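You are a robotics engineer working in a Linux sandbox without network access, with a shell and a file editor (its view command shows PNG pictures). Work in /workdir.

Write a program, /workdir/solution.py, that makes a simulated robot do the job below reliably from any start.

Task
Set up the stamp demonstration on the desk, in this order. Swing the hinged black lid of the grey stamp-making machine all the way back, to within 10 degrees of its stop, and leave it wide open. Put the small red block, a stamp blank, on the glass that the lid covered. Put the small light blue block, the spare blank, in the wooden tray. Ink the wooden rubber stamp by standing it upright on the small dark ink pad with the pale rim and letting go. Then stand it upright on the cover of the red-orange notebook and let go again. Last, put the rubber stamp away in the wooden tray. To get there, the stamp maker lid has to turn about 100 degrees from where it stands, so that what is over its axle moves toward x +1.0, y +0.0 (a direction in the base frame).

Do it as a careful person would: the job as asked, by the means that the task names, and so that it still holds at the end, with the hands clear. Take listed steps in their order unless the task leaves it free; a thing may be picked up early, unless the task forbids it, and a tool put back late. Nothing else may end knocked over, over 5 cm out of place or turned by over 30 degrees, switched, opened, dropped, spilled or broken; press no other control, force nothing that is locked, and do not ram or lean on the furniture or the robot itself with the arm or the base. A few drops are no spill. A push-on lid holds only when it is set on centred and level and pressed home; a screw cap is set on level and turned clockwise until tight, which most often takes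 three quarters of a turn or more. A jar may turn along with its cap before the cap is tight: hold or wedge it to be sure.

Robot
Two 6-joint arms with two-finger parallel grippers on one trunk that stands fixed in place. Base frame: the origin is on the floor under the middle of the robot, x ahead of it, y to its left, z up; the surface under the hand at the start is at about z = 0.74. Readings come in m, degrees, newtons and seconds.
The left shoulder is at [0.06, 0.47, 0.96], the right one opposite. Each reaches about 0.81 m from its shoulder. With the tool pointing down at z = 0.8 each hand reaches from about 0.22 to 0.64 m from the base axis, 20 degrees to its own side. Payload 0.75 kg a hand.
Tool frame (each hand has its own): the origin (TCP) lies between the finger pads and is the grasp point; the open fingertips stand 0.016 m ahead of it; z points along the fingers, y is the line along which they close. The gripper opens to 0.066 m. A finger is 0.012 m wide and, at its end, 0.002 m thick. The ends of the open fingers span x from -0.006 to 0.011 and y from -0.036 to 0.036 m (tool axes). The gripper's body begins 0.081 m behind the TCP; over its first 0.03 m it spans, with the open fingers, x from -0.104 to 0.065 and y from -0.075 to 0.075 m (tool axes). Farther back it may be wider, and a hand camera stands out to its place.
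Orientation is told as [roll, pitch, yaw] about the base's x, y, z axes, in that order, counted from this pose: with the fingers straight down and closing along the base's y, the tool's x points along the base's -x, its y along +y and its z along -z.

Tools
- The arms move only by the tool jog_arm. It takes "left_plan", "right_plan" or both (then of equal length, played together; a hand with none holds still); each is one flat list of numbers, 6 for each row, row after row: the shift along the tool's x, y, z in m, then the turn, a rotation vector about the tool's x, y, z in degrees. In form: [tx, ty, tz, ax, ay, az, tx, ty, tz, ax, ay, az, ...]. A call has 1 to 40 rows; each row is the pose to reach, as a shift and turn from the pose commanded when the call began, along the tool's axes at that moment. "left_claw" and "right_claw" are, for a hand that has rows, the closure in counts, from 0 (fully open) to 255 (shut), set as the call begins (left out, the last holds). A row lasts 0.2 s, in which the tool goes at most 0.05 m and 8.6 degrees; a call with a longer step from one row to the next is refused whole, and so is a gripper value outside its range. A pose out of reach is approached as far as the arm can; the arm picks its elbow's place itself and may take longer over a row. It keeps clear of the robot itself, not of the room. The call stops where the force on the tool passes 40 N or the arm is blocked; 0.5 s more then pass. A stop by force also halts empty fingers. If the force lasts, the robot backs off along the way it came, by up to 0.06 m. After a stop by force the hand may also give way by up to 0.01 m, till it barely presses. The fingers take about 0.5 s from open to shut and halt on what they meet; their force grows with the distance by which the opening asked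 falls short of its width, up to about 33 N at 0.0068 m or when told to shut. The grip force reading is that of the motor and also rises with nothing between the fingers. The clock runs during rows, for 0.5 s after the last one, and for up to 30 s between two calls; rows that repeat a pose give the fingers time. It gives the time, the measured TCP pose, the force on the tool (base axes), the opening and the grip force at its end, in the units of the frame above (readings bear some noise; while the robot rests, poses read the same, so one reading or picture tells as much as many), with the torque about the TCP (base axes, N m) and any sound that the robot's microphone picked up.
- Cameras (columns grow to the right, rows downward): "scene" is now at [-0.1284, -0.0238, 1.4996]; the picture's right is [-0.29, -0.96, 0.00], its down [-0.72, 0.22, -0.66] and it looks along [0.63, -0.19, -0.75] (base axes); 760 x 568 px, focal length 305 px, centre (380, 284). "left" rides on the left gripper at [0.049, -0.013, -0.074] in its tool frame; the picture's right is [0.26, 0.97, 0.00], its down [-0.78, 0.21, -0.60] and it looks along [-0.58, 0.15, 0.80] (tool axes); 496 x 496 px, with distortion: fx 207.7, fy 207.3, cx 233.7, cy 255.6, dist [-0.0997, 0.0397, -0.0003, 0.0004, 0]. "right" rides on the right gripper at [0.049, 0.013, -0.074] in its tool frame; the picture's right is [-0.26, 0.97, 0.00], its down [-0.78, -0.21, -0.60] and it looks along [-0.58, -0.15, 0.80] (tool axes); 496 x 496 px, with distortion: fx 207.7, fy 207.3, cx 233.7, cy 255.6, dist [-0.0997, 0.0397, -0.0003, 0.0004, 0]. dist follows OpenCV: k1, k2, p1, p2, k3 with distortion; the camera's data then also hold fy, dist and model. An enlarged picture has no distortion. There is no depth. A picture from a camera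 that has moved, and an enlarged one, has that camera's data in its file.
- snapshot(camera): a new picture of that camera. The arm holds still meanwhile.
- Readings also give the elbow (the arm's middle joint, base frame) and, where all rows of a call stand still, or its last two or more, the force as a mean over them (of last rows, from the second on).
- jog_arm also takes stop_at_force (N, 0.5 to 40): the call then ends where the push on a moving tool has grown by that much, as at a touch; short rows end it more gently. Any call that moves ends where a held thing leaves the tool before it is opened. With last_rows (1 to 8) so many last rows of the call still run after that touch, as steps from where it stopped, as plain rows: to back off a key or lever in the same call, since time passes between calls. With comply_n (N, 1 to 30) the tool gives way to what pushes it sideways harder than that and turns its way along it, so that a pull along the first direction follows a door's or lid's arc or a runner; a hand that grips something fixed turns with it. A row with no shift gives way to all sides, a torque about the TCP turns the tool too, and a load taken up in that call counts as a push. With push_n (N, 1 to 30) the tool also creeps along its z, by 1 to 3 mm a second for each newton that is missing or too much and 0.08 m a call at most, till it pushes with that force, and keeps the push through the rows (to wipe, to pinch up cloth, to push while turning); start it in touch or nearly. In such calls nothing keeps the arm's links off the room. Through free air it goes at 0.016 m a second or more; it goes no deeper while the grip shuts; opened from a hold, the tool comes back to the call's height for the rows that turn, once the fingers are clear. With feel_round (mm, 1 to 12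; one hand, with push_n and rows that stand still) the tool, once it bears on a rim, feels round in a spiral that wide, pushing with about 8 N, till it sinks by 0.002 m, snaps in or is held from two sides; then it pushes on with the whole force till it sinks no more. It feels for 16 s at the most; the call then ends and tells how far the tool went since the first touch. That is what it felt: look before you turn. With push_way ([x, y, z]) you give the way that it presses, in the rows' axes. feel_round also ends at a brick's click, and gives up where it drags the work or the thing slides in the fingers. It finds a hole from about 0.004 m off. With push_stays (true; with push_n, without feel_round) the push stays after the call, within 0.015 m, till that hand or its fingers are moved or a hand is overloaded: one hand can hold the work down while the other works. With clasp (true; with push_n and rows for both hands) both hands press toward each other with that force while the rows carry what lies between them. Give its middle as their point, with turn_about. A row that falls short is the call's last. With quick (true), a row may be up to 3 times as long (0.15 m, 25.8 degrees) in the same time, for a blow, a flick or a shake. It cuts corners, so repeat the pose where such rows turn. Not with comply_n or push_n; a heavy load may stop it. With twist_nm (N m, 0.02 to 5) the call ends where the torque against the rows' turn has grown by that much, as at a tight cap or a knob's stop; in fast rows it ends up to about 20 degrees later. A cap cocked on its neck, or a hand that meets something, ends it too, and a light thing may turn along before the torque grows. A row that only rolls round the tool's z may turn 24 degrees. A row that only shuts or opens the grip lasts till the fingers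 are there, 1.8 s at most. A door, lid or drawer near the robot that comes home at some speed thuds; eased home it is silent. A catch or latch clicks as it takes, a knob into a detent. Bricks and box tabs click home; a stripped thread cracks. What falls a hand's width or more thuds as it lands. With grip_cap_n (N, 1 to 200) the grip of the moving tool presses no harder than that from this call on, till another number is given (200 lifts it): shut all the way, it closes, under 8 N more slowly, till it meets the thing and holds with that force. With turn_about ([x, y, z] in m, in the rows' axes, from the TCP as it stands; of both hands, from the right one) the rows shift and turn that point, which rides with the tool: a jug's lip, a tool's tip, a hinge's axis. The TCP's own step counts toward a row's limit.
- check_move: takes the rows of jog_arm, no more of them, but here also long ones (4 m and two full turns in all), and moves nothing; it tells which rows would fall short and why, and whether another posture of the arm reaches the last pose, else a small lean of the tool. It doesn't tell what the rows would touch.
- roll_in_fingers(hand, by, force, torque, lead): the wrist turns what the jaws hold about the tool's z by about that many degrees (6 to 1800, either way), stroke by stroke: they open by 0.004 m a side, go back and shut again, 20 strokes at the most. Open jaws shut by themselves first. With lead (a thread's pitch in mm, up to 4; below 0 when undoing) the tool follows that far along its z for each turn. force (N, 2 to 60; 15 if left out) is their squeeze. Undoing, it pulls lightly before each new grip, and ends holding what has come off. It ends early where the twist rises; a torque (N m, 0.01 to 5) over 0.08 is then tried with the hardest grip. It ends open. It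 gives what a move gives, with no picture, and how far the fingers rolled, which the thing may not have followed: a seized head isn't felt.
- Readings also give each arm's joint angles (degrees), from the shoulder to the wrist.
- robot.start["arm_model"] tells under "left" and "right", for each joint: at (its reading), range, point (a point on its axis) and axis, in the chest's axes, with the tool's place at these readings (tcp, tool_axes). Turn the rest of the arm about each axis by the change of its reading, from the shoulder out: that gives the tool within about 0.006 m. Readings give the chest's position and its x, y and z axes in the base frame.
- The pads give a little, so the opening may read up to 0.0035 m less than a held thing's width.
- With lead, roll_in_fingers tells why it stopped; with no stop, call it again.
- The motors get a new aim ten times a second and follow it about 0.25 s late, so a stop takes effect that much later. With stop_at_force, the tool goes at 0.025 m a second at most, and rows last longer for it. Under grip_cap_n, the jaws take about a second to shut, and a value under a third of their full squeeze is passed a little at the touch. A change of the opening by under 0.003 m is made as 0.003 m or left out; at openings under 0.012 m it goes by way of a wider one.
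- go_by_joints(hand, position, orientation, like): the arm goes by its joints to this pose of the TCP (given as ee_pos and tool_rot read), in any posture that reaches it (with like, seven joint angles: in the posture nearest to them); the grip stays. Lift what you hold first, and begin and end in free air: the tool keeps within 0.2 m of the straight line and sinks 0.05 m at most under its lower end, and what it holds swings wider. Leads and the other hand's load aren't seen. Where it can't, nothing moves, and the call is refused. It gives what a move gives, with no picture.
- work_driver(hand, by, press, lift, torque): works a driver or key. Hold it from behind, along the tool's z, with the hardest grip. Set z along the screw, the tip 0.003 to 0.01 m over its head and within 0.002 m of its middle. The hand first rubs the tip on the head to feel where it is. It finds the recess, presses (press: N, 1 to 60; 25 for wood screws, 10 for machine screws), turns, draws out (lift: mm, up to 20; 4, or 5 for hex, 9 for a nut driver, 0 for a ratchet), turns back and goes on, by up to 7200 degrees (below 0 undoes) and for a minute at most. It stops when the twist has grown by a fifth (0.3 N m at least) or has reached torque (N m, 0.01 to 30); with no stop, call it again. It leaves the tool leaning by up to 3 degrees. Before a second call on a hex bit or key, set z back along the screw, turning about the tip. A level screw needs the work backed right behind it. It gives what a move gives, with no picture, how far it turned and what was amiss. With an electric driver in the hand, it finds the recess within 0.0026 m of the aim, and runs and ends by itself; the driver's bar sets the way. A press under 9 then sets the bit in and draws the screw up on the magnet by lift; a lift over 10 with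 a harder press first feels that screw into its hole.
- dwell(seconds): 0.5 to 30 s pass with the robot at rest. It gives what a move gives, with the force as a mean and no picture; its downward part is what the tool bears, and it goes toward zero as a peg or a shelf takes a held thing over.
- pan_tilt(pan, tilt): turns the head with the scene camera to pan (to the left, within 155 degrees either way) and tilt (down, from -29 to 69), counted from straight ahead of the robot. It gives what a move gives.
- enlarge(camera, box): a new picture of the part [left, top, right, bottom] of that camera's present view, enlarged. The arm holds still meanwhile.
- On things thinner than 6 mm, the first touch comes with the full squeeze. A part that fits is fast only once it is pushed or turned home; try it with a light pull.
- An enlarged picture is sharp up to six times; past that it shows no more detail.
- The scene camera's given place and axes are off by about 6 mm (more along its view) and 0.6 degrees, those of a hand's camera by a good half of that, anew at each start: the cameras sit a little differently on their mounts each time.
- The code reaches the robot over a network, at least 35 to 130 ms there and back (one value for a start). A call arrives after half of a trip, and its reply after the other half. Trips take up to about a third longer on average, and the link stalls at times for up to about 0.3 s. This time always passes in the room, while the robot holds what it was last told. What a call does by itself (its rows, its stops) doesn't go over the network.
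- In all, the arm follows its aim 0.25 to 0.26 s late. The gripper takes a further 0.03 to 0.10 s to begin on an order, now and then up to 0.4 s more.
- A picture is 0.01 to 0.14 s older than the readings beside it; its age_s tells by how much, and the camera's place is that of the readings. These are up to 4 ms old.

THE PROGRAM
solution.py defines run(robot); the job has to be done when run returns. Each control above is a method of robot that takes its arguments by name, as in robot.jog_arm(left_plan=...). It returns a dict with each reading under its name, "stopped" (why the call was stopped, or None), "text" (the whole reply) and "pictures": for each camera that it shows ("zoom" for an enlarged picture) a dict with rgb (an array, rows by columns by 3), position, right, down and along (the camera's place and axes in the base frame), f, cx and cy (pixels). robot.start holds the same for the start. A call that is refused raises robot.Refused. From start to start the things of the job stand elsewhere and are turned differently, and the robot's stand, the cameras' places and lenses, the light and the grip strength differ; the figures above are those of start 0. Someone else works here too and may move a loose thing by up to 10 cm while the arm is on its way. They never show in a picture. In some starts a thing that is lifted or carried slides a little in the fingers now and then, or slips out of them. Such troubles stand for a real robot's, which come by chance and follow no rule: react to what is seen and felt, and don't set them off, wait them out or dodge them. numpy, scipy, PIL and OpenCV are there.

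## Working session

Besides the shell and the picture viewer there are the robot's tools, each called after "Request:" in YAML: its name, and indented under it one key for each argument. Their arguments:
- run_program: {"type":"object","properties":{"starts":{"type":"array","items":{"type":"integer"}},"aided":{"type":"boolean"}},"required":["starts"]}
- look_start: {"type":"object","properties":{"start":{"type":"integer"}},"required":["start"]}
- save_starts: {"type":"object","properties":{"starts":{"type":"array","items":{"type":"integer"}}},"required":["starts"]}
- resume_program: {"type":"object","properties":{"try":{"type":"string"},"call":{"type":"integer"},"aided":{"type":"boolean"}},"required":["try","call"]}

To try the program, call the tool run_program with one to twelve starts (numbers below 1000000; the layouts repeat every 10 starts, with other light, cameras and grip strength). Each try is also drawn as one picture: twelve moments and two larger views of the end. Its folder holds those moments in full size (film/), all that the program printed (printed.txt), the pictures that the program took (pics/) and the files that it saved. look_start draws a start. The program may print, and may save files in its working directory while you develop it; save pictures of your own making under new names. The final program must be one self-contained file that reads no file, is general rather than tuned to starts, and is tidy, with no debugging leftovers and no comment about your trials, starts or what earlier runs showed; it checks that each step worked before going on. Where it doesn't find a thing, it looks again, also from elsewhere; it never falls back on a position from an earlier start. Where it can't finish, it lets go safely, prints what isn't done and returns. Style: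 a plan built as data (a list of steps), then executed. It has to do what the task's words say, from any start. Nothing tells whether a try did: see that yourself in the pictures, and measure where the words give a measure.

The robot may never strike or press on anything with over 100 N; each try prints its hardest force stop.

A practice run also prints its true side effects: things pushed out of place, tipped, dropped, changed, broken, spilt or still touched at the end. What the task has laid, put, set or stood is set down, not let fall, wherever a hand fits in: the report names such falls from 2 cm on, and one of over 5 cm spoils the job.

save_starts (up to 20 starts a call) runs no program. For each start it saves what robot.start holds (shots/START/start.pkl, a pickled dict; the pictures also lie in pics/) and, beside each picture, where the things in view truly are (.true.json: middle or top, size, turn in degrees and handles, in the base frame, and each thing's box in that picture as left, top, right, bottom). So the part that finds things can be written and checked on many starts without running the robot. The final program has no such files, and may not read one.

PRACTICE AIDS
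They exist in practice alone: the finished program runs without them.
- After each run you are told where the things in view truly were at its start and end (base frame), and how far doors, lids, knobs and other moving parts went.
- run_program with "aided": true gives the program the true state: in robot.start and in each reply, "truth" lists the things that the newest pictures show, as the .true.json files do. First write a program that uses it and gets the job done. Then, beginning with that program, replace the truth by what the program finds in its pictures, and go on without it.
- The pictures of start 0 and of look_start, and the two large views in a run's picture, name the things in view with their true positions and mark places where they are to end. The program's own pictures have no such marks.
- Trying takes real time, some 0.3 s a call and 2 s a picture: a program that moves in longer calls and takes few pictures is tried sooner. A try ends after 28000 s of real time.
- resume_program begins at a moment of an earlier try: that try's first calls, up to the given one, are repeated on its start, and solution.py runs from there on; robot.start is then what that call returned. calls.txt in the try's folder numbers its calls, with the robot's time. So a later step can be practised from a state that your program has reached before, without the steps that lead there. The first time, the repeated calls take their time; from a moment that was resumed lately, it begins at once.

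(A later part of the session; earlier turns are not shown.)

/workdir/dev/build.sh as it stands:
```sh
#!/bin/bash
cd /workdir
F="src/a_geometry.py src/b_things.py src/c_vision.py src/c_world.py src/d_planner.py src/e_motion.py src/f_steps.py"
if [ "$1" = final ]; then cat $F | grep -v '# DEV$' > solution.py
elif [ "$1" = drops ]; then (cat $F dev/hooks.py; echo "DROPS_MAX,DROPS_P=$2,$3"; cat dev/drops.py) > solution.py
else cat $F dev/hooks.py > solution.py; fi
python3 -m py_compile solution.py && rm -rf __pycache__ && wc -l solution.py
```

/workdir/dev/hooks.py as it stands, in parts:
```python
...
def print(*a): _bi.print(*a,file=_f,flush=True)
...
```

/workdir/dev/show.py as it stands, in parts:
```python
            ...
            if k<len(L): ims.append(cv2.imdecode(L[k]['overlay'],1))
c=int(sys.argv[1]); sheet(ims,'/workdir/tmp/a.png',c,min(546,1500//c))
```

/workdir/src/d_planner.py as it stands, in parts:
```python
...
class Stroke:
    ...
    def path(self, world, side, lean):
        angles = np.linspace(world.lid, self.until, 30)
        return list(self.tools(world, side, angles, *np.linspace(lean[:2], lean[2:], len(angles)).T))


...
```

Request:
run_program:
  starts: [5000,5001,5002,5003,5004,5005,5006,5007,5008,5009,5013,5016]

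```text
start 5000: the program ran to its end; ended at 317 s after 217 calls; force stops 0; side effects: none; picture: runs/023_start5000/film.png
truly, at the start (base frame, m): stamp maker lid middle [0.571, -0.13, 0.872], turned to -0.0 degrees (shut 0.0, open 100.0); self-inking stamp blank middle [0.465, -0.306, 0.759], turned 7.0 degrees; self-inking stamp blank middle [0.641, -0.313, 0.759], turned 49.0 degrees; finished work tray middle [0.531, 0.137, 0.752], turned -152.0 degrees; rubber stamp middle [0.375, -0.398, 0.777], turned -167.0 degrees; ink pad middle [0.31, -0.011, 0.747], turned 114.0 degrees; pocket notebook middle [0.276, -0.224, 0.744], turned -179.0 degrees; flash key of the stamp maker middle [0.48, -0.218, 0.835], slid to -0.0 (shut 0.0, open 0.004); order clipboard middle [0.39, 0.39, 0.744], turned -90.0 degrees
truly, at the end (base frame, m): stamp maker lid middle [0.657, -0.13, 0.983], turned to 97.2 degrees (shut 0.0, open 100.0); self-inking stamp blank middle [0.579, -0.128, 0.851], turned 0.0 degrees; stamp maker glass top [0.58, -0.13, 0.832], turned -90.0 degrees; self-inking stamp blank middle [0.497, 0.119, 0.764], turned 118.0 degrees; finished work tray middle [0.533, 0.136, 0.752], turned -152.0 degrees; rubber stamp middle [0.568, 0.154, 0.782], turned -153.0 degrees; ink pad middle [0.309, -0.011, 0.747], turned 115.0 degrees; pocket notebook middle [0.276, -0.224, 0.744], turned -179.0 degrees; order clipboard middle [0.39, 0.39, 0.744], turned -90.0 degrees; flash key of the stamp maker middle [0.48, -0.218, 0.835], slid to -0.0 (shut 0.0, open 0.004); invitation sample album middle [0.402, 0.765, 0.762], turned -98.0 degrees
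truly, parts that move: stamp maker lid turns from 0 (shut) to 100 (open) degrees: -0 at the start, -0 to 97.3 on the way, 97.2 at the end; flash key of the stamp maker slides from 0 (shut) to 4 (open) mm: -0 at the start, -0 to -0 on the way, -0 at the end; stamp maker power switch turns from -25 (shut) to 25 (open) degrees: -25 at the start, -25 to -25 on the way, -25 at the end

start 5001: the program ran to its end; ended at 366 s after 250 calls; force stops 0; side effects: none; picture: runs/023_start5001/film.png
truly, at the start (base frame, m): stamp maker lid middle [0.521, -0.08, 0.872], turned to -0.0 degrees (shut 0.0, open 100.0); self-inking stamp blank middle [0.387, -0.251, 0.759], turned 169.0 degrees; self-inking stamp blank middle [0.562, -0.242, 0.759], turned -77.0 degrees; finished work tray middle [0.537, 0.138, 0.752], turned 176.0 degrees; rubber stamp middle [0.304, -0.282, 0.777], turned -23.0 degrees; ink pad middle [0.235, 0.229, 0.747], turned -15.0 degrees; pocket notebook middle [0.301, -0.114, 0.744], turned -31.0 degrees; flash key of the stamp maker middle [0.43, -0.168, 0.835], slid to -0.0 (shut 0.0, open 0.004); order clipboard middle [0.34, 0.44, 0.744], turned -90.0 degrees
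truly, at the end (base frame, m): stamp maker lid middle [0.61, -0.08, 0.983], turned to 99.1 degrees (shut 0.0, open 100.0); self-inking stamp blank middle [0.534, -0.077, 0.851], turned -1.0 degrees; stamp maker glass top [0.53, -0.08, 0.832], turned -90.0 degrees; self-inking stamp blank middle [0.496, 0.142, 0.764], turned 86.0 degrees; finished work tray middle [0.537, 0.138, 0.752], turned 175.0 degrees; rubber stamp middle [0.568, 0.134, 0.782], turned 176.0 degrees; ink pad middle [0.235, 0.229, 0.747], turned -15.0 degrees; pocket notebook middle [0.301, -0.114, 0.744], turned -31.0 degrees; order clipboard middle [0.34, 0.44, 0.744], turned -90.0 degrees; flash key of the stamp maker middle [0.43, -0.168, 0.835], slid to -0.0 (shut 0.0, open 0.004)
truly, parts that move: stamp maker lid turns from 0 (shut) to 100 (open) degrees: -0 at the start, -0 to 99.1 on the way, 99.1 at the end; flash key of the stamp maker slides from 0 (shut) to 4 (open) mm: -0 at the start, -0 to -0 on the way, -0 at the end; stamp maker power switch turns from -25 (shut) to 25 (open) degrees: -25 at the start, -25 to -25 on the way, -25 at the end
put the blue blank in the tray: the blue blank has been moved

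start 5002: the program ran to its end; ended at 346 s after 227 calls; force stops 0; side effects: none; picture: runs/023_start5002/film.png
truly, at the start (base frame, m): stamp maker lid middle [0.571, -0.08, 0.872], turned to -0.0 degrees (shut 0.0, open 100.0); self-inking stamp blank middle [0.597, -0.251, 0.759], turned 104.0 degrees; self-inking stamp blank middle [0.702, -0.328, 0.759], turned -106.0 degrees; finished work tray middle [0.521, 0.149, 0.752], turned 34.0 degrees; rubber stamp middle [0.42, -0.266, 0.777], turned 179.0 degrees; ink pad middle [0.352, 0.031, 0.747], turned -73.0 degrees; pocket notebook middle [0.265, -0.134, 0.744], turned 44.0 degrees; flash key of the stamp maker middle [0.48, -0.168, 0.835], slid to -0.0 (shut 0.0, open 0.004); order clipboard middle [0.39, 0.44, 0.744], turned -90.0 degrees
truly, at the end (base frame, m): stamp maker lid middle [0.657, -0.08, 0.983], turned to 97.2 degrees (shut 0.0, open 100.0); self-inking stamp blank middle [0.582, -0.081, 0.851], turned 0.0 degrees; stamp maker glass top [0.58, -0.08, 0.832], turned -90.0 degrees; self-inking stamp blank middle [0.488, 0.127, 0.764], turned -57.0 degrees; finished work tray middle [0.521, 0.148, 0.752], turned 34.0 degrees; rubber stamp middle [0.553, 0.17, 0.782], turned 24.0 degrees; ink pad middle [0.352, 0.03, 0.747], turned -73.0 degrees; pocket notebook middle [0.265, -0.133, 0.744], turned 44.0 degrees; order clipboard middle [0.39, 0.44, 0.744], turned -90.0 degrees; flash key of the stamp maker middle [0.48, -0.168, 0.835], slid to -0.0 (shut 0.0, open 0.004)
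truly, parts that move: stamp maker lid turns from 0 (shut) to 100 (open) degrees: -0 at the start, -0 to 97.2 on the way, 97.2 at the end; flash key of the stamp maker slides from 0 (shut) to 4 (open) mm: -0 at the start, -0 to -0 on the way, -0 at the end; stamp maker power switch turns from -25 (shut) to 25 (open) degrees: -25 at the start, -25 to -25 on the way, -25 at the end

start 5003: the program ran to its end; ended at 389 s after 221 calls; force stops 0; side effects: none; picture: runs/023_start5003/film.png
truly, at the start (base frame, m): stamp maker lid middle [0.521, -0.08, 0.872], turned to -0.0 degrees (shut 0.0, open 100.0); self-inking stamp blank middle [0.46, -0.319, 0.759], turned 108.0 degrees; self-inking stamp blank middle [0.617, -0.315, 0.759], turned 7.0 degrees; finished work tray middle [0.56, 0.21, 0.752], turned 93.0 degrees; rubber stamp middle [0.387, -0.354, 0.777], turned -127.0 degrees; ink pad middle [0.219, 0.068, 0.747], turned 103.0 degrees; pocket notebook middle [0.227, -0.146, 0.744], turned -19.0 degrees; flash key of the stamp maker middle [0.43, -0.168, 0.835], slid to -0.0 (shut 0.0, open 0.004); order clipboard middle [0.34, 0.44, 0.744], turned -90.0 degrees
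truly, at the end (base frame, m): stamp maker lid middle [0.609, -0.08, 0.983], turned to 98.8 degrees (shut 0.0, open 100.0); self-inking stamp blank middle [0.53, -0.079, 0.851], turned -179.0 degrees; stamp maker glass top [0.53, -0.08, 0.832], turned -90.0 degrees; self-inking stamp blank middle [0.563, 0.252, 0.764], turned -177.0 degrees; finished work tray middle [0.563, 0.209, 0.752], turned 92.0 degrees; rubber stamp middle [0.565, 0.169, 0.782], turned 92.0 degrees; ink pad middle [0.219, 0.068, 0.747], turned 103.0 degrees; pocket notebook middle [0.227, -0.146, 0.744], turned -19.0 degrees; order clipboard middle [0.34, 0.44, 0.744], turned -90.0 degrees; flash key of the stamp maker middle [0.43, -0.168, 0.835], slid to -0.0 (shut 0.0, open 0.004); stamp offer sign middle [0.76, 0.402, 1.05], turned -78.0 degrees
truly, parts that move: stamp maker lid turns from 0 (shut) to 100 (open) degrees: -0 at the start, -0 to 98.8 on the way, 98.8 at the end; flash key of the stamp maker slides from 0 (shut) to 4 (open) mm: -0 at the start, -0 to -0 on the way, -0 at the end; stamp maker power switch turns from -25 (shut) to 25 (open) degrees: -25 at the start, -25 to -25 on the way, -25 at the end

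start 5004: the program ran to its end; ended at 310 s after 216 calls; force stops 0; side effects: none; picture: runs/023_start5004/film.png
truly, at the start (base frame, m): stamp maker lid middle [0.571, -0.13, 0.872], turned to -0.0 degrees (shut 0.0, open 100.0); self-inking stamp blank middle [0.518, -0.432, 0.759], turned 162.0 degrees; self-inking stamp blank middle [0.651, -0.359, 0.759], turned 82.0 degrees; finished work tray middle [0.567, 0.144, 0.752], turned 7.0 degrees; rubber stamp middle [0.423, -0.454, 0.777], turned -162.0 degrees; ink pad middle [0.343, -0.048, 0.747], turned -136.0 degrees; pocket notebook middle [0.287, -0.187, 0.744], turned 115.0 degrees; flash key of the stamp maker middle [0.48, -0.218, 0.835], slid to -0.0 (shut 0.0, open 0.004); order clipboard middle [0.39, 0.39, 0.744], turned -90.0 degrees
truly, at the end (base frame, m): stamp maker lid middle [0.66, -0.13, 0.983], turned to 99.2 degrees (shut 0.0, open 100.0); self-inking stamp blank middle [0.582, -0.128, 0.851], turned 1.0 degrees; stamp maker glass top [0.58, -0.13, 0.832], turned -90.0 degrees; self-inking stamp blank middle [0.53, 0.14, 0.764], turned 97.0 degrees; finished work tray middle [0.569, 0.143, 0.752], turned 7.0 degrees; rubber stamp middle [0.61, 0.147, 0.782], turned -163.0 degrees; ink pad middle [0.343, -0.048, 0.747], turned -136.0 degrees; pocket notebook middle [0.287, -0.186, 0.744], turned 115.0 degrees; order clipboard middle [0.39, 0.39, 0.744], turned -90.0 degrees; flash key of the stamp maker middle [0.48, -0.218, 0.835], slid to -0.0 (shut 0.0, open 0.004); invitation sample album middle [0.402, 0.765, 0.762], turned -98.0 degrees
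truly, parts that move: stamp maker lid turns from 0 (shut) to 100 (open) degrees: -0 at the start, -0 to 99.2 on the way, 99.2 at the end; flash key of the stamp maker slides from 0 (shut) to 4 (open) mm: -0 at the start, -0 to -0 on the way, -0 at the end; stamp maker power switch turns from -25 (shut) to 25 (open) degrees: -25 at the start, -25 to -25 on the way, -25 at the end

start 5005: the program ran to its end; ended at 1173 s after 547 calls; force stops 0; side effects: none; picture: runs/023_start5005/film.png
truly, at the start (base frame, m): stamp maker lid middle [0.571, -0.08, 0.872], turned to -0.0 degrees (shut 0.0, open 100.0); self-inking stamp blank middle [0.631, -0.289, 0.759], turned 171.0 degrees; self-inking stamp blank middle [0.673, -0.372, 0.759], turned -134.0 degrees; finished work tray middle [0.515, 0.129, 0.752], turned -163.0 degrees; rubber stamp middle [0.426, -0.341, 0.777], turned -152.0 degrees; ink pad middle [0.229, 0.086, 0.747], turned 102.0 degrees; pocket notebook middle [0.337, -0.094, 0.744], turned 132.0 degrees; flash key of the stamp maker middle [0.48, -0.168, 0.835], slid to -0.0 (shut 0.0, open 0.004); order clipboard middle [0.39, 0.44, 0.744], turned -90.0 degrees
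truly, at the end (base frame, m): stamp maker lid middle [0.658, -0.08, 0.983], turned to 97.8 degrees (shut 0.0, open 100.0); self-inking stamp blank middle [0.584, -0.078, 0.851], turned 180.0 degrees; stamp maker glass top [0.58, -0.08, 0.832], turned -90.0 degrees; self-inking stamp blank middle [0.481, 0.116, 0.764], turned -72.0 degrees; finished work tray middle [0.516, 0.128, 0.752], turned -163.0 degrees; rubber stamp middle [0.553, 0.136, 0.782], turned -153.0 degrees; ink pad middle [0.229, 0.086, 0.747], turned 102.0 degrees; pocket notebook middle [0.338, -0.094, 0.744], turned 132.0 degrees; order clipboard middle [0.39, 0.44, 0.744], turned -90.0 degrees; flash key of the stamp maker middle [0.48, -0.168, 0.835], slid to -0.0 (shut 0.0, open 0.004)
truly, parts that move: stamp maker lid turns from 0 (shut) to 100 (open) degrees: -0 at the start, -0 to 97.9 on the way, 97.8 at the end; flash key of the stamp maker slides from 0 (shut) to 4 (open) mm: -0 at the start, -0 to -0 on the way, -0 at the end; stamp maker power switch turns from -25 (shut) to 25 (open) degrees: -25 at the start, -25 to -25 on the way, -25 at the end
put the rubber stamp in the tray: the rubber stamp is not to be seen
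put the rubber stamp in the tray: the rubber stamp is not to be seen
put the rubber stamp in the tray: the rubber stamp is not to be seen
put the rubber stamp in the tray: the rubber stamp is no longer where it was
put the rubber stamp in the tray: the rubber stamp is no longer where it was
put the rubber stamp in the tray: the rubber stamp is not to be seen
put the rubber stamp in the tray: the rubber stamp is not to be seen
put the rubber stamp in the tray: the rubber stamp is not to be seen
put the rubber stamp in the tray: the rubber stamp is not to be seen
put the rubber stamp in the tray: the rubber stamp is not to be seen
not done: put the rubber stamp in the tray

start 5006: the program ran to its end; ended at 364 s after 247 calls; force stops 0; side effects: none; picture: runs/023_start5006/film.png
truly, at the start (base frame, m): stamp maker lid middle [0.571, -0.13, 0.872], turned to -0.0 degrees (shut 0.0, open 100.0); self-inking stamp blank middle [0.45, -0.461, 0.759], turned 47.0 degrees; self-inking stamp blank middle [0.638, -0.461, 0.759], turned -45.0 degrees; finished work tray middle [0.532, 0.189, 0.752], turned 4.0 degrees; rubber stamp middle [0.426, -0.327, 0.777], turned -118.0 degrees; ink pad middle [0.383, -0.051, 0.747], turned 153.0 degrees; pocket notebook middle [0.274, -0.268, 0.744], turned -68.0 degrees; flash key of the stamp maker middle [0.48, -0.218, 0.835], slid to -0.0 (shut 0.0, open 0.004); order clipboard middle [0.39, 0.39, 0.744], turned -90.0 degrees
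truly, at the end (base frame, m): stamp maker lid middle [0.656, -0.13, 0.983], turned to 96.9 degrees (shut 0.0, open 100.0); self-inking stamp blank middle [0.579, -0.13, 0.851], turned -179.0 degrees; stamp maker glass top [0.58, -0.13, 0.832], turned -90.0 degrees; self-inking stamp blank middle [0.492, 0.187, 0.764], turned 96.0 degrees; finished work tray middle [0.533, 0.189, 0.752], turned 4.0 degrees; rubber stamp middle [0.574, 0.189, 0.782], turned 175.0 degrees; ink pad middle [0.383, -0.051, 0.747], turned 153.0 degrees; pocket notebook middle [0.274, -0.268, 0.744], turned -68.0 degrees; order clipboard middle [0.39, 0.39, 0.744], turned -90.0 degrees; flash key of the stamp maker middle [0.48, -0.218, 0.835], slid to -0.0 (shut 0.0, open 0.004); invitation sample album middle [0.402, 0.765, 0.762], turned -98.0 degrees
truly, parts that move: stamp maker lid turns from 0 (shut) to 100 (open) degrees: -0 at the start, -0 to 96.9 on the way, 96.9 at the end; flash key of the stamp maker slides from 0 (shut) to 4 (open) mm: -0 at the start, -0 to -0 on the way, -0 at the end; stamp maker power switch turns from -25 (shut) to 25 (open) degrees: -25 at the start, -25 to -25 on the way, -25 at the end

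start 5007: the program ran to its end; ended at 377 s after 227 calls; force stops 0; side effects: none; picture: runs/023_start5007/film.png
truly, at the start (base frame, m): stamp maker lid middle [0.571, -0.13, 0.872], turned to -0.0 degrees (shut 0.0, open 100.0); self-inking stamp blank middle [0.477, -0.441, 0.759], turned 43.0 degrees; self-inking stamp blank middle [0.487, -0.297, 0.759], turned 51.0 degrees; finished work tray middle [0.504, 0.116, 0.752], turned -19.0 degrees; rubber stamp middle [0.36, -0.369, 0.777], turned -6.0 degrees; ink pad middle [0.25, 0.142, 0.747], turned -87.0 degrees; pocket notebook middle [0.283, -0.21, 0.744], turned -90.0 degrees; flash key of the stamp maker middle [0.48, -0.218, 0.835], slid to -0.0 (shut 0.0, open 0.004); order clipboard middle [0.39, 0.39, 0.744], turned -90.0 degrees
truly, at the end (base frame, m): stamp maker lid middle [0.658, -0.13, 0.983], turned to 97.9 degrees (shut 0.0, open 100.0); self-inking stamp blank middle [0.577, -0.128, 0.851], turned -180.0 degrees; stamp maker glass top [0.58, -0.13, 0.832], turned -90.0 degrees; self-inking stamp blank middle [0.47, 0.127, 0.764], turned 72.0 degrees; finished work tray middle [0.505, 0.115, 0.752], turned -19.0 degrees; rubber stamp middle [0.543, 0.102, 0.782], turned -9.0 degrees; ink pad middle [0.25, 0.143, 0.747], turned -87.0 degrees; pocket notebook middle [0.283, -0.209, 0.744], turned -90.0 degrees; order clipboard middle [0.39, 0.39, 0.744], turned -90.0 degrees; flash key of the stamp maker middle [0.48, -0.218, 0.835], slid to -0.0 (shut 0.0, open 0.004); invitation sample album middle [0.402, 0.765, 0.762], turned -98.0 degrees
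truly, parts that move: stamp maker lid turns from 0 (shut) to 100 (open) degrees: -0 at the start, -0 to 97.9 on the way, 97.9 at the end; flash key of the stamp maker slides from 0 (shut) to 4 (open) mm: -0 at the start, -0 to -0 on the way, -0 at the end; stamp maker power switch turns from -25 (shut) to 25 (open) degrees: -25 at the start, -25 to -25 on the way, -25 at the end
put the blue blank in the tray: the blue blank has been moved

start 5008: the program ran to its end; ended at 349 s after 227 calls; force stops 0; side effects: none; picture: runs/023_start5008/film.png
truly, at the start (base frame, m): stamp maker lid middle [0.571, -0.13, 0.872], turned to -0.0 degrees (shut 0.0, open 100.0); self-inking stamp blank middle [0.483, -0.287, 0.759], turned -41.0 degrees; self-inking stamp blank middle [0.622, -0.457, 0.759], turned 153.0 degrees; finished work tray middle [0.521, 0.121, 0.752], turned 176.0 degrees; rubber stamp middle [0.379, -0.344, 0.777], turned -115.0 degrees; ink pad middle [0.283, 0.08, 0.747], turned 150.0 degrees; pocket notebook middle [0.338, -0.175, 0.744], turned -84.0 degrees; flash key of the stamp maker middle [0.48, -0.218, 0.835], slid to -0.0 (shut 0.0, open 0.004)
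truly, at the end (base frame, m): stamp maker lid middle [0.661, -0.13, 0.983], turned to 99.8 degrees (shut 0.0, open 100.0); self-inking stamp blank middle [0.581, -0.13, 0.851], turned 178.0 degrees; stamp maker glass top [0.58, -0.13, 0.832], turned -90.0 degrees; self-inking stamp blank middle [0.481, 0.123, 0.764], turned -94.0 degrees; finished work tray middle [0.521, 0.121, 0.752], turned 176.0 degrees; rubber stamp middle [0.558, 0.119, 0.782], turned 6.0 degrees; ink pad middle [0.283, 0.081, 0.747], turned 150.0 degrees; pocket notebook middle [0.338, -0.175, 0.744], turned -84.0 degrees; order clipboard middle [0.39, 0.39, 0.744], turned -90.0 degrees; flash key of the stamp maker middle [0.48, -0.218, 0.835], slid to -0.0 (shut 0.0, open 0.004); invitation sample album middle [0.402, 0.765, 0.762], turned -98.0 degrees
truly, parts that move: stamp maker lid turns from 0 (shut) to 100 (open) degrees: -0 at the start, -0 to 99.8 on the way, 99.8 at the end; flash key of the stamp maker slides from 0 (shut) to 4 (open) mm: -0 at the start, -0 to -0 on the way, -0 at the end; stamp maker power switch turns from -25 (shut) to 25 (open) degrees: -25 at the start, -25 to -25 on the way, -25 at the end
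put the blue blank in the tray: the blue blank has been moved

start 5009: the program ran to its end; ended at 355 s after 226 calls; force stops 0; side effects: none; picture: runs/023_start5009/film.png
truly, at the start (base frame, m): stamp maker lid middle [0.521, -0.08, 0.872], turned to -0.0 degrees (shut 0.0, open 100.0); self-inking stamp blank middle [0.481, -0.236, 0.759], turned -134.0 degrees; self-inking stamp blank middle [0.712, -0.305, 0.759], turned 70.0 degrees; finished work tray middle [0.513, 0.16, 0.752], turned 96.0 degrees; rubber stamp middle [0.399, -0.277, 0.777], turned -41.0 degrees; ink pad middle [0.322, 0.165, 0.747], turned 70.0 degrees; pocket notebook middle [0.285, -0.113, 0.744], turned -175.0 degrees; flash key of the stamp maker middle [0.43, -0.168, 0.835], slid to -0.0 (shut 0.0, open 0.004); order clipboard middle [0.34, 0.44, 0.744], turned -90.0 degrees; stamp maker power switch middle [0.54, 0.012, 0.85], turned to -25.0 degrees (shut -25.0, open 25.0)
truly, at the end (base frame, m): stamp maker lid middle [0.611, -0.08, 0.983], turned to 99.7 degrees (shut 0.0, open 100.0); self-inking stamp blank middle [0.531, -0.075, 0.851], turned -180.0 degrees; stamp maker glass top [0.53, -0.08, 0.832], turned -90.0 degrees; self-inking stamp blank middle [0.511, 0.2, 0.764], turned -174.0 degrees; finished work tray middle [0.514, 0.16, 0.752], turned 96.0 degrees; rubber stamp middle [0.52, 0.12, 0.782], turned -95.0 degrees; ink pad middle [0.321, 0.168, 0.747], turned 70.0 degrees; pocket notebook middle [0.286, -0.114, 0.744], turned -175.0 degrees; order clipboard middle [0.34, 0.44, 0.744], turned -90.0 degrees; flash key of the stamp maker middle [0.43, -0.168, 0.835], slid to -0.0 (shut 0.0, open 0.004); stamp offer sign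 middle [0.76, 0.402, 1.05], turned -78.0 degrees
truly, parts that move: stamp maker lid turns from 0 (shut) to 100 (open) degrees: -0 at the start, -0 to 99.7 on the way, 99.7 at the end; flash key of the stamp maker slides from 0 (shut) to 4 (open) mm: -0 at the start, -0 to -0 on the way, -0 at the end; stamp maker power switch turns from -25 (shut) to 25 (open) degrees: -25 at the start, -25 to -25 on the way, -25 at the end

start 5013: the program ran to its end; ended at 373 s after 216 calls; force stops 0; side effects: none; picture: runs/023_start5013/film.png
truly, at the start (base frame, m): stamp maker lid middle [0.521, -0.08, 0.872], turned to -0.0 degrees (shut 0.0, open 100.0); self-inking stamp blank middle [0.46, -0.319, 0.759], turned 108.0 degrees; self-inking stamp blank middle [0.617, -0.315, 0.759], turned 8.0 degrees; finished work tray middle [0.56, 0.21, 0.752], turned 93.0 degrees; rubber stamp middle [0.387, -0.354, 0.777], turned -127.0 degrees; ink pad middle [0.219, 0.068, 0.747], turned 103.0 degrees; pocket notebook middle [0.227, -0.146, 0.744], turned -19.0 degrees; flash key of the stamp maker middle [0.43, -0.168, 0.835], slid to -0.0 (shut 0.0, open 0.004); order clipboard middle [0.34, 0.44, 0.744], turned -90.0 degrees; stamp maker power switch middle [0.54, 0.012, 0.85], turned to -25.0 degrees (shut -25.0, open 25.0)
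truly, at the end (base frame, m): stamp maker lid middle [0.611, -0.08, 0.983], turned to 100.0 degrees (shut 0.0, open 100.0); self-inking stamp blank middle [0.531, -0.081, 0.851], turned -180.0 degrees; stamp maker glass top [0.53, -0.08, 0.832], turned -90.0 degrees; self-inking stamp blank middle [0.56, 0.25, 0.764], turned 4.0 degrees; finished work tray middle [0.562, 0.21, 0.752], turned 92.0 degrees; rubber stamp middle [0.566, 0.17, 0.782], turned 82.0 degrees; ink pad middle [0.219, 0.069, 0.747], turned 103.0 degrees; pocket notebook middle [0.227, -0.146, 0.744], turned -19.0 degrees; order clipboard middle [0.34, 0.44, 0.744], turned -90.0 degrees; flash key of the stamp maker middle [0.43, -0.168, 0.835], slid to -0.0 (shut 0.0, open 0.004); stamp offer sign middle [0.76, 0.402, 1.05], turned -78.0 degrees
truly, parts that move: stamp maker lid turns from 0 (shut) to 100 (open) degrees: -0 at the start, -0 to 100 on the way, 100 at the end; flash key of the stamp maker slides from 0 (shut) to 4 (open) mm: -0 at the start, -0 to -0 on the way, -0 at the end; stamp maker power switch turns from -25 (shut) to 25 (open) degrees: -25 at the start, -25 to -25 on the way, -25 at the end

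start 5016: the program ran to its end; ended at 356 s after 248 calls; force stops 0; side effects: none; picture: runs/023_start5016/film.png
truly, at the start (base frame, m): stamp maker lid middle [0.571, -0.13, 0.872], turned to -0.0 degrees (shut 0.0, open 100.0); self-inking stamp blank middle [0.45, -0.461, 0.759], turned 47.0 degrees; self-inking stamp blank middle [0.638, -0.461, 0.759], turned -45.0 degrees; finished work tray middle [0.532, 0.189, 0.752], turned 4.0 degrees; rubber stamp middle [0.426, -0.327, 0.777], turned -118.0 degrees; ink pad middle [0.383, -0.051, 0.747], turned 153.0 degrees; pocket notebook middle [0.274, -0.268, 0.744], turned -68.0 degrees; flash key of the stamp maker middle [0.48, -0.218, 0.835], slid to -0.0 (shut 0.0, open 0.004); order clipboard middle [0.39, 0.39, 0.744], turned -90.0 degrees
truly, at the end (base frame, m): stamp maker lid middle [0.66, -0.13, 0.983], turned to 98.9 degrees (shut 0.0, open 100.0); self-inking stamp blank middle [0.578, -0.128, 0.851], turned -178.0 degrees; stamp maker glass top [0.58, -0.13, 0.832], turned -90.0 degrees; self-inking stamp blank middle [0.493, 0.184, 0.764], turned 94.0 degrees; finished work tray middle [0.532, 0.189, 0.752], turned 4.0 degrees; rubber stamp middle [0.572, 0.192, 0.782], turned 14.0 degrees; ink pad middle [0.383, -0.05, 0.747], turned 153.0 degrees; pocket notebook middle [0.274, -0.268, 0.744], turned -68.0 degrees; order clipboard middle [0.39, 0.39, 0.744], turned -90.0 degrees; flash key of the stamp maker middle [0.48, -0.218, 0.835], slid to -0.0 (shut 0.0, open 0.004); invitation sample album middle [0.402, 0.765, 0.762], turned -98.0 degrees
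truly, parts that move: stamp maker lid turns from 0 (shut) to 100 (open) degrees: -0 at the start, -0 to 98.9 on the way, 98.9 at the end; flash key of the stamp maker slides from 0 (shut) to 4 (open) mm: -0 at the start, -0 to -0 on the way, -0 at the end; stamp maker power switch turns from -25 (shut) to 25 (open) degrees: -25 at the start, -25 to -25 on the way, -25 at the end
```

View /workdir/runs/023_start5005/film.png

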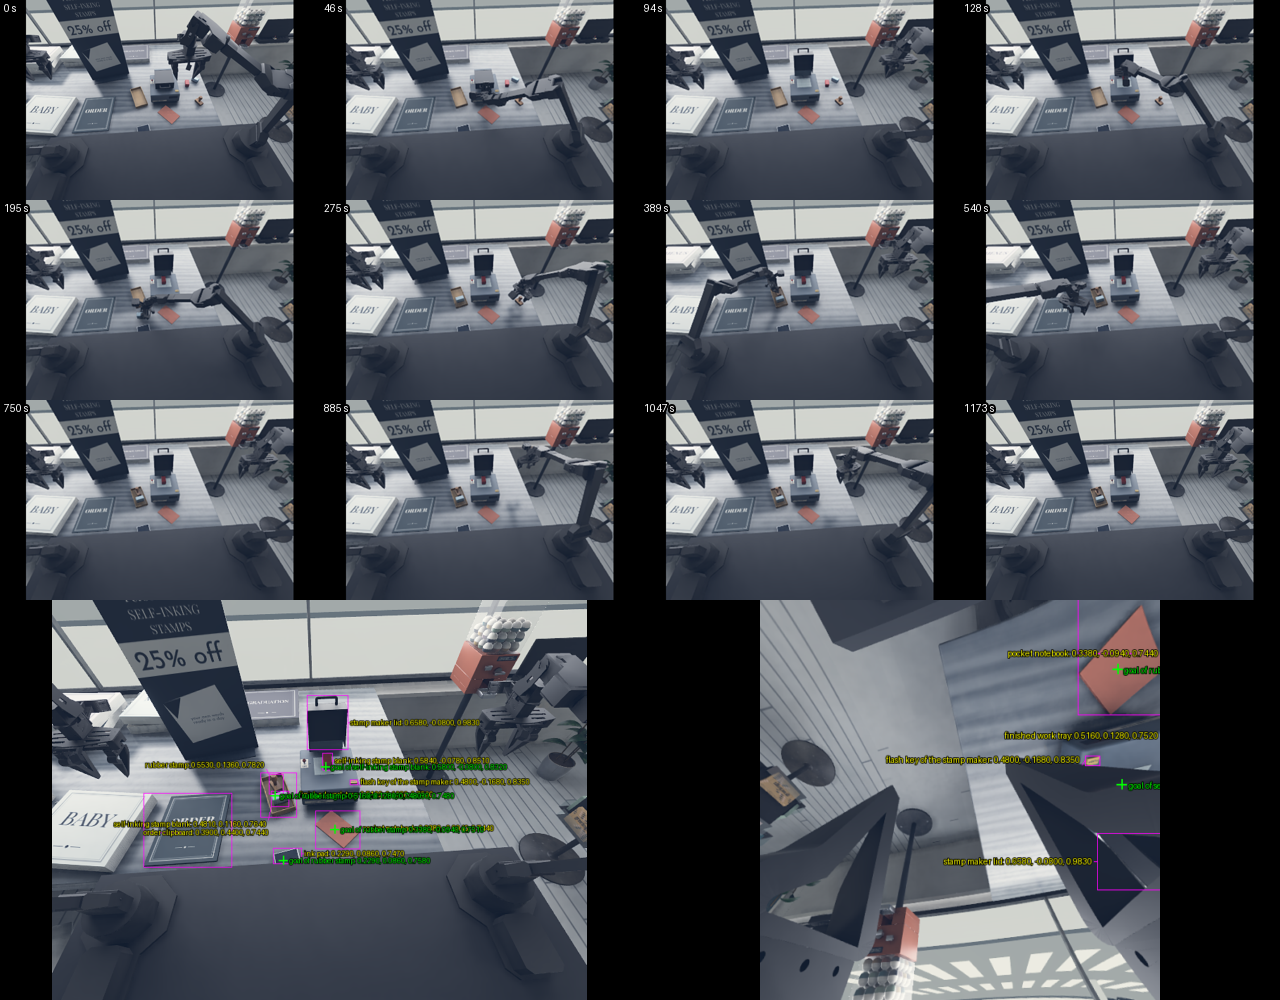

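```bash
cd /workdir; n=$(grep -n "has been moved" runs/022_start446/log.txt | head -1 | cut -d: -f1); sed -n "$((n-14)),$((n+3))p" runs/022_start446/log.txt | cut -c1-170; grep -h "has been moved\|no longer\|slid in\|slipped" runs/013*/log.txt runs/022*/log.txt | sort | uniq -c; ls runs/023_start5005/pics | sed -n '190,230p' | tr '\n' ' '; cp solution.py tmp/final_023.py
```

```text
         ink pad: true [0.383, -0.051, 0.747] yaw 153.0 tilt 0 foot 0.74 err [ 5.1 -1.2 -1.3] -0 tilt~0
         tray: true [0.532, 0.189, 0.752] yaw 4.0 tilt 0 foot 0.74 err [ 7.8 -2.7  0. ] -0 tilt~0
  [43] scene ('blue blank',) 0.2s note:0.76/0.4/2 tray:0.99/0.4/0 blue:1.00/0.6/0 ink :0.97/0.5/0/c0.94
         blue blank: true [0.282, 0.024, 0.759] yaw -60.0 tilt 0 foot 0.74 err [5.8 0.1 0.2] -0 tilt~0
         ink pad: true [0.383, -0.051, 0.747] yaw 153.0 tilt 0 foot 0.74 err [ 5.2 -1.2 -1.3] -0 tilt~0
         tray: true [0.532, 0.189, 0.752] yaw 4.0 tilt 0 foot 0.74 err [ 7.8 -2.8  0. ] -0 tilt~0
   way blue blank direct 1.7080084775067093 left [np.float64(0.1264384777509684), np.float64(0.0374864971233439)]
      r t=173.0 n=30 p=[ 0.321 -0.471  1.101] lag=[ 5.5 -0.5 -2.6] 0.7 gap=0.0519 q=[ -1. -18. 101.   1.  97.  -1.] 
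      l t=174.2 n=2 p=[0.318 0.468 1.103] lag=[ 2.3  0.8 -0.7] 0.2 gap=0.0659 q=[  0. -19. 101.  -1.  97.   0.] 
      l t=180.1 n=27 p=[0.287 0.028 0.822] lag=[ 0.8  5.1 -5.8] 0.9 gap=0.0659 q=[-63.  38.  79.   1.  64.  -3.] 
  [44] left ('blue blank',) 0.6s tray:0.88/0.2/1 stam:1.00/0.8/2 rubb:0.93/0.8/0 blue:0.00/1.0/0 ink :0.70/1.0/2/c0.60 blue*:0.81/0.8/1
         blue blank: true [0.332, 0.068, 0.759] yaw -65.0 tilt 0 foot 0.74 err [-0.1 -5.  -0.1] 0 tilt~0
         ink pad: true [0.383, -0.051, 0.747] yaw 153.0 tilt 0 foot 0.74 err [ 5.2 -0.7 -2.2] -0 tilt~0
         tray: true [0.532, 0.189, 0.752] yaw 4.0 tilt 0 foot 0.74 err [ 7.2 -2.4  0.1] -1 tilt~0
put the blue blank in the tray: the blue blank has been moved
  [45] scene ('tray',) 0.5s tray:0.96/0.4/0 stam:0.91/0.3/1 blue:0.18/0.3/0 ink :0.93/0.2/0/c0.91 blue*:-
         ink pad: true [0.383, -0.051, 0.747] yaw 153.0 tilt 0 foot 0.74 err [ 5.3 -0.8 -2.2] -0 tilt~0
         tray: true [0.532, 0.189, 0.752] yaw 4.0 tilt 0 foot 0.74 err [ 7.2 -2.2  0.1] -1 tilt~0
      2 put the blue blank in the tray: the blue blank has been moved
      1 put the red blank on the glass: the red blank has been moved
246_left.png 250_left.json 250_left.png 251_zoom.json 251_zoom.png 252_zoom.json 252_zoom.png 254_zoom.json 254_zoom.png 256_left.json 256_left.png 258_left.json 258_left.png 261_zoom.json 261_zoom.png 262_zoom.json 262_zoom.png 263_zoom.json 263_zoom.png 264_zoom.json 264_zoom.png 265_zoom.json 265_zoom.png 266_zoom.json 266_zoom.png 268_left.json 268_left.png 271_right.json 271_right.png 274_right.json 274_right.png 276_right.json 276_right.png 278_right.json 278_right.png 281_left.json 281_left.png 283_left.json 283_left.png 286_left.json 286_left.png 
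```

```bash
cd /workdir; dev/build.sh; python3 - <<'EOF'
import cv2,numpy as np,glob,os
fs=sorted(glob.glob('/workdir/runs/023_start5005/pics/*.png'))
sel=[f for f in fs if 218<=int(os.path.basename(f)[:3])<=258]
print([os.path.basename(f) for f in sel])
sel=sel[-12:]
ims=[]
for f in sel:
    im=cv2.imread(f); h,w=im.shape[:2]; s=400/max(h,w); im=cv2.resize(im,None,fx=s,fy=s); c=np.zeros((400,400,3),'u1'); c[:im.shape[0],:im.shape[1]]=im; cv2.putText(c,os.path.basename(f),(5,390),0,0.5,(0,255,255),1); ims.append(c)
cv2.imwrite('/workdir/tmp/a.png',np.vstack([np.hstack(ims[i:i+4]) for i in range(0,12,4)]))
EOF
```

```text
1925 solution.py
['220_right.png', '221_zoom.png', '222_zoom.png', '223_zoom.png', '227_left.png', '230_left.png', '232_left.png', '234_left.png', '237_left.png', '239_left.png', '241_left.png', '243_left.png', '246_left.png', '250_left.png', '251_zoom.png', '252_zoom.png', '254_zoom.png', '256_left.png', '258_left.png']
```

View /workdir/tmp/a.png

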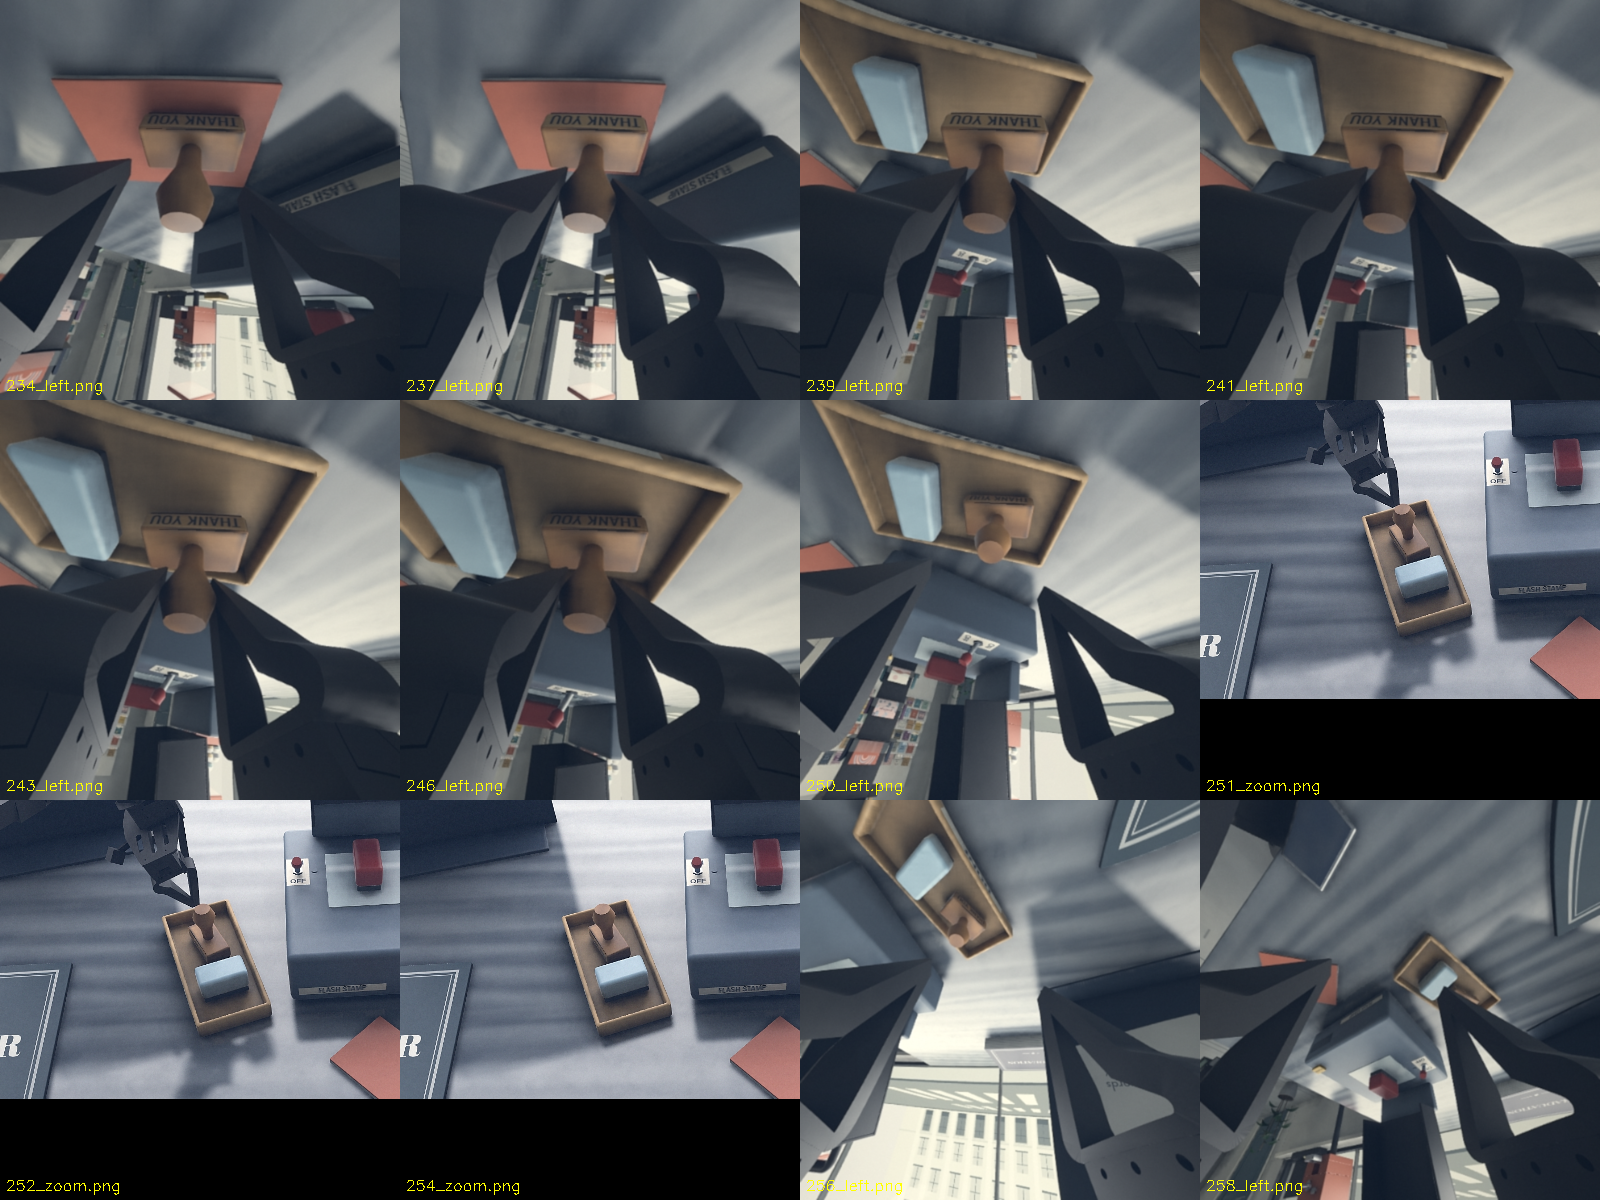

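Request:
run_program:
  starts: [5005]
  aided: true

```text
start 5005: the program ran to its end; ended at 427 s after 226 calls; force stops 0; side effects: none; picture: runs/024_start5005/film.png
truly, at the start (base frame, m): stamp maker lid middle [0.571, -0.08, 0.872], turned to -0.0 degrees (shut 0.0, open 100.0); self-inking stamp blank middle [0.631, -0.289, 0.759], turned 171.0 degrees; self-inking stamp blank middle [0.673, -0.372, 0.759], turned -134.0 degrees; finished work tray middle [0.515, 0.129, 0.752], turned -163.0 degrees; rubber stamp middle [0.426, -0.341, 0.777], turned -152.0 degrees; ink pad middle [0.229, 0.086, 0.747], turned 102.0 degrees; pocket notebook middle [0.337, -0.094, 0.744], turned 132.0 degrees; flash key of the stamp maker middle [0.48, -0.168, 0.835], slid to -0.0 (shut 0.0, open 0.004); order clipboard middle [0.39, 0.44, 0.744], turned -90.0 degrees
truly, at the end (base frame, m): stamp maker lid middle [0.658, -0.08, 0.983], turned to 98.2 degrees (shut 0.0, open 100.0); self-inking stamp blank middle [0.584, -0.079, 0.851], turned -180.0 degrees; stamp maker glass top [0.58, -0.08, 0.832], turned -90.0 degrees; self-inking stamp blank middle [0.478, 0.118, 0.764], turned -73.0 degrees; finished work tray middle [0.516, 0.129, 0.752], turned -163.0 degrees; rubber stamp middle [0.553, 0.137, 0.782], turned -153.0 degrees; ink pad middle [0.229, 0.086, 0.747], turned 102.0 degrees; pocket notebook middle [0.337, -0.093, 0.744], turned 132.0 degrees; order clipboard middle [0.39, 0.44, 0.744], turned -90.0 degrees; flash key of the stamp maker middle [0.48, -0.168, 0.835], slid to -0.0 (shut 0.0, open 0.004)
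truly, parts that move: stamp maker lid turns from 0 (shut) to 100 (open) degrees: -0 at the start, -0 to 98.2 on the way, 98.2 at the end; flash key of the stamp maker slides from 0 (shut) to 4 (open) mm: -0 at the start, -0 to -0 on the way, -0 at the end; stamp maker power switch turns from -25 (shut) to 25 (open) degrees: -25 at the start, -25 to -25 on the way, -25 at the end
looks 106 real 815s
red bl h-0/-1 t4 blue b h0/2 t0 blue b h1/1 t1 rubber h-0/2 t0 rubber h1/0 t1 rubber h-1/2 t2
```

```bash
cd /workdir; cat dev/harness.py; for f in runs/013*/log.txt runs/022*/log.txt runs/024*/log.txt; do n=$(grep -n "RELEASE rubber" $f | tail -1 | cut -d: -f1); echo -n "${f:9:9} "; sed -n "$((n-45)),\$p" $f | grep "^  \[" | sed -E 's/^ +\[[0-9]+\] (.).*rubb:([0-9.-]+).*/\1\2/; s/^ +\[[0-9]+\] (.).*/\1?/' | tr '\n' ' '; echo; done
```

```text
import pickle, json, sys, time, copy; sys.path.insert(0,'/workdir/dev')
exec(''.join(l for f in ('a_geometry.py','b_things.py','c_vision.py','c_world.py','d_planner.py','e_motion.py','f_steps.py') for l in open('/workdir/src/'+f) if 'self.note(' in l or not l.rstrip().endswith('# DEV')))
np.set_printoptions(linewidth=220,suppress=True)
NOTES=[]
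World.note=lambda s,c,v,n,e,f:NOTES.append((n,e,f))
N={'finished work tray':'tray','rubber stamp':'rubber stamp','ink pad':'ink pad','pocket notebook':'notebook'}
def looks(run): return pickle.load(open(f'/workdir/runs/{run}/log.pkl','rb'))['log']
_blank=None
def restore(l):
    global _blank
    if _blank is None: _blank=World(type('R',(),{'start':pickle.load(open('/workdir/shots/0/start.pkl','rb'))}))
    w=copy.copy(_blank); w.__dict__={k:(v if k in('robot','head') else copy.deepcopy(v)) for k,v in _blank.__dict__.items()}
    w.__dict__.update(copy.deepcopy(l['before']))
    if 'evidence' not in l['before']: w.evidence={n:1 for n in w.poses}
    pic={**l['pic'],'rgb':cv2.imdecode(l['pic']['rgb'],1)}
    return w,View(pic),pic
def true_of(l,name):
    return [t for t in l['truth'] or [] if N.get(t['name'])==name or ('blank' in name and 'blank' in t['name'])]
start410/ l0.89 l0.81 l0.89 l0.91 l0.75 l0.68 l0.71 l0.48 s0.78 l0.61 s0.74 s0.78 s0.76 s0.79 s0.76 
start411/ l0.72 l0.79 l0.85 l0.26 s0.09 l0.30 s0.75 l0.74 s0.63 l0.66 l0.59 s0.57 s0.76 s0.67 s0.74 s0.73 
start412/ l0.97 l0.95 l0.94 l0.95 l0.95 l0.95 l0.53 s0.52 l0.57 l0.58 l0.72 l0.64 s0.74 s? s0.83 s0.75 s0.76 
start413/ l0.92 l0.89 l0.88 l0.86 l0.89 l0.87 l0.84 l0.85 l0.78 l0.65 l0.75 s0.61 s0.74 s0.78 s0.67 s0.72 
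start414/ l0.89 l0.88 l0.93 l0.85 l0.92 l0.90 l0.70 l0.71 l0.76 s0.51 l0.77 l0.69 s0.64 s0.64 s0.79 s0.71 s0.64 
start415/ s0.90 s0.89 l0.96 l0.95 l0.94 l0.93 l0.93 l0.95 l0.72 l0.81 l0.60 l0.87 l0.60 s0.51 s0.62 s0.60 s0.58 s0.55 
start416/ s? s0.86 l1.00 l0.99 l0.99 l0.92 l1.00 l0.99 l0.91 l0.88 l0.80 l0.81 l0.90 s0.74 s0.90 s? s0.70 s0.73 
start417/ l0.80 l0.88 l0.89 l0.82 l0.79 s0.51 l0.76 s0.42 l0.72 l0.77 s0.44 s0.55 s0.53 s0.44 s0.48 
start418/ l0.88 l0.87 l0.90 l0.85 l0.83 s0.76 l0.75 s0.69 l0.67 l0.73 s0.69 s0.72 s0.67 s0.76 s0.73 
start419/ s0.85 l0.94 l0.94 l0.87 l0.86 l0.95 l0.98 l0.57 l0.52 s0.43 l0.59 l0.77 l0.65 s0.74 s0.83 s0.79 s0.75 s0.74 
start440/ l0.90 l0.91 l0.79 l0.91 l0.93 l0.79 l0.78 l0.67 l0.46 s0.54 l0.67 s0.61 s0.77 s? s0.65 s0.59 
start441/ l0.86 l0.75 l0.73 l0.87 l0.74 l0.59 l0.67 l0.60 l0.66 s0.66 s0.79 s0.76 s0.65 s0.73 
start442/ l0.96 l0.95 l0.94 l0.90 l0.96 l1.00 l0.72 l0.71 l0.73 l0.76 l0.82 s0.59 s0.81 s0.61 s0.55 s0.54 
start443/ l0.90 l0.88 l0.85 l0.83 l0.82 l0.85 l0.85 l0.84 l0.78 l0.64 l0.72 s0.61 s0.80 s0.79 s0.74 s0.80 
start444/ s0.84 l0.91 l0.90 l0.90 l0.91 l0.89 l0.92 l0.60 l0.58 l0.58 l0.72 l0.69 s0.71 s0.72 s0.85 s0.70 s0.68 
start445/ l0.93 l0.80 l0.85 l0.95 l0.79 l0.71 l0.75 l0.87 l0.84 s0.64 s0.69 s0.60 s0.63 s0.63 
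start446/ s0.99 l0.83 l0.83 l0.88 l0.87 l0.91 l0.93 l0.91 l0.92 l0.88 l0.86 l0.89 s0.51 s0.65 s? s0.69 s0.67 
start447/ l0.82 l0.82 l0.89 l0.78 l0.79 s0.72 l0.75 s0.50 l0.64 l0.76 s0.55 s0.57 s0.64 s0.64 s0.59 
start448/ l0.89 l0.89 l0.84 l0.80 s0.81 l0.71 s0.73 l0.71 l0.76 s0.69 s0.74 s0.76 s0.76 s0.72 
start449/ l0.96 l0.94 l0.91 l0.86 l0.99 l0.99 l0.58 l0.75 l0.68 l0.69 l0.86 s0.77 s0.85 s0.80 s0.73 s0.82 
start5005 s0.92 s0.89 l0.93 l0.96 l0.90 l0.92 l0.89 l0.87 l0.63 l0.60 l0.56 l0.74 l0.52 s0.49 s0.50 s0.57 s0.55 s0.63 s0.56 s0.55 s0.60 
```

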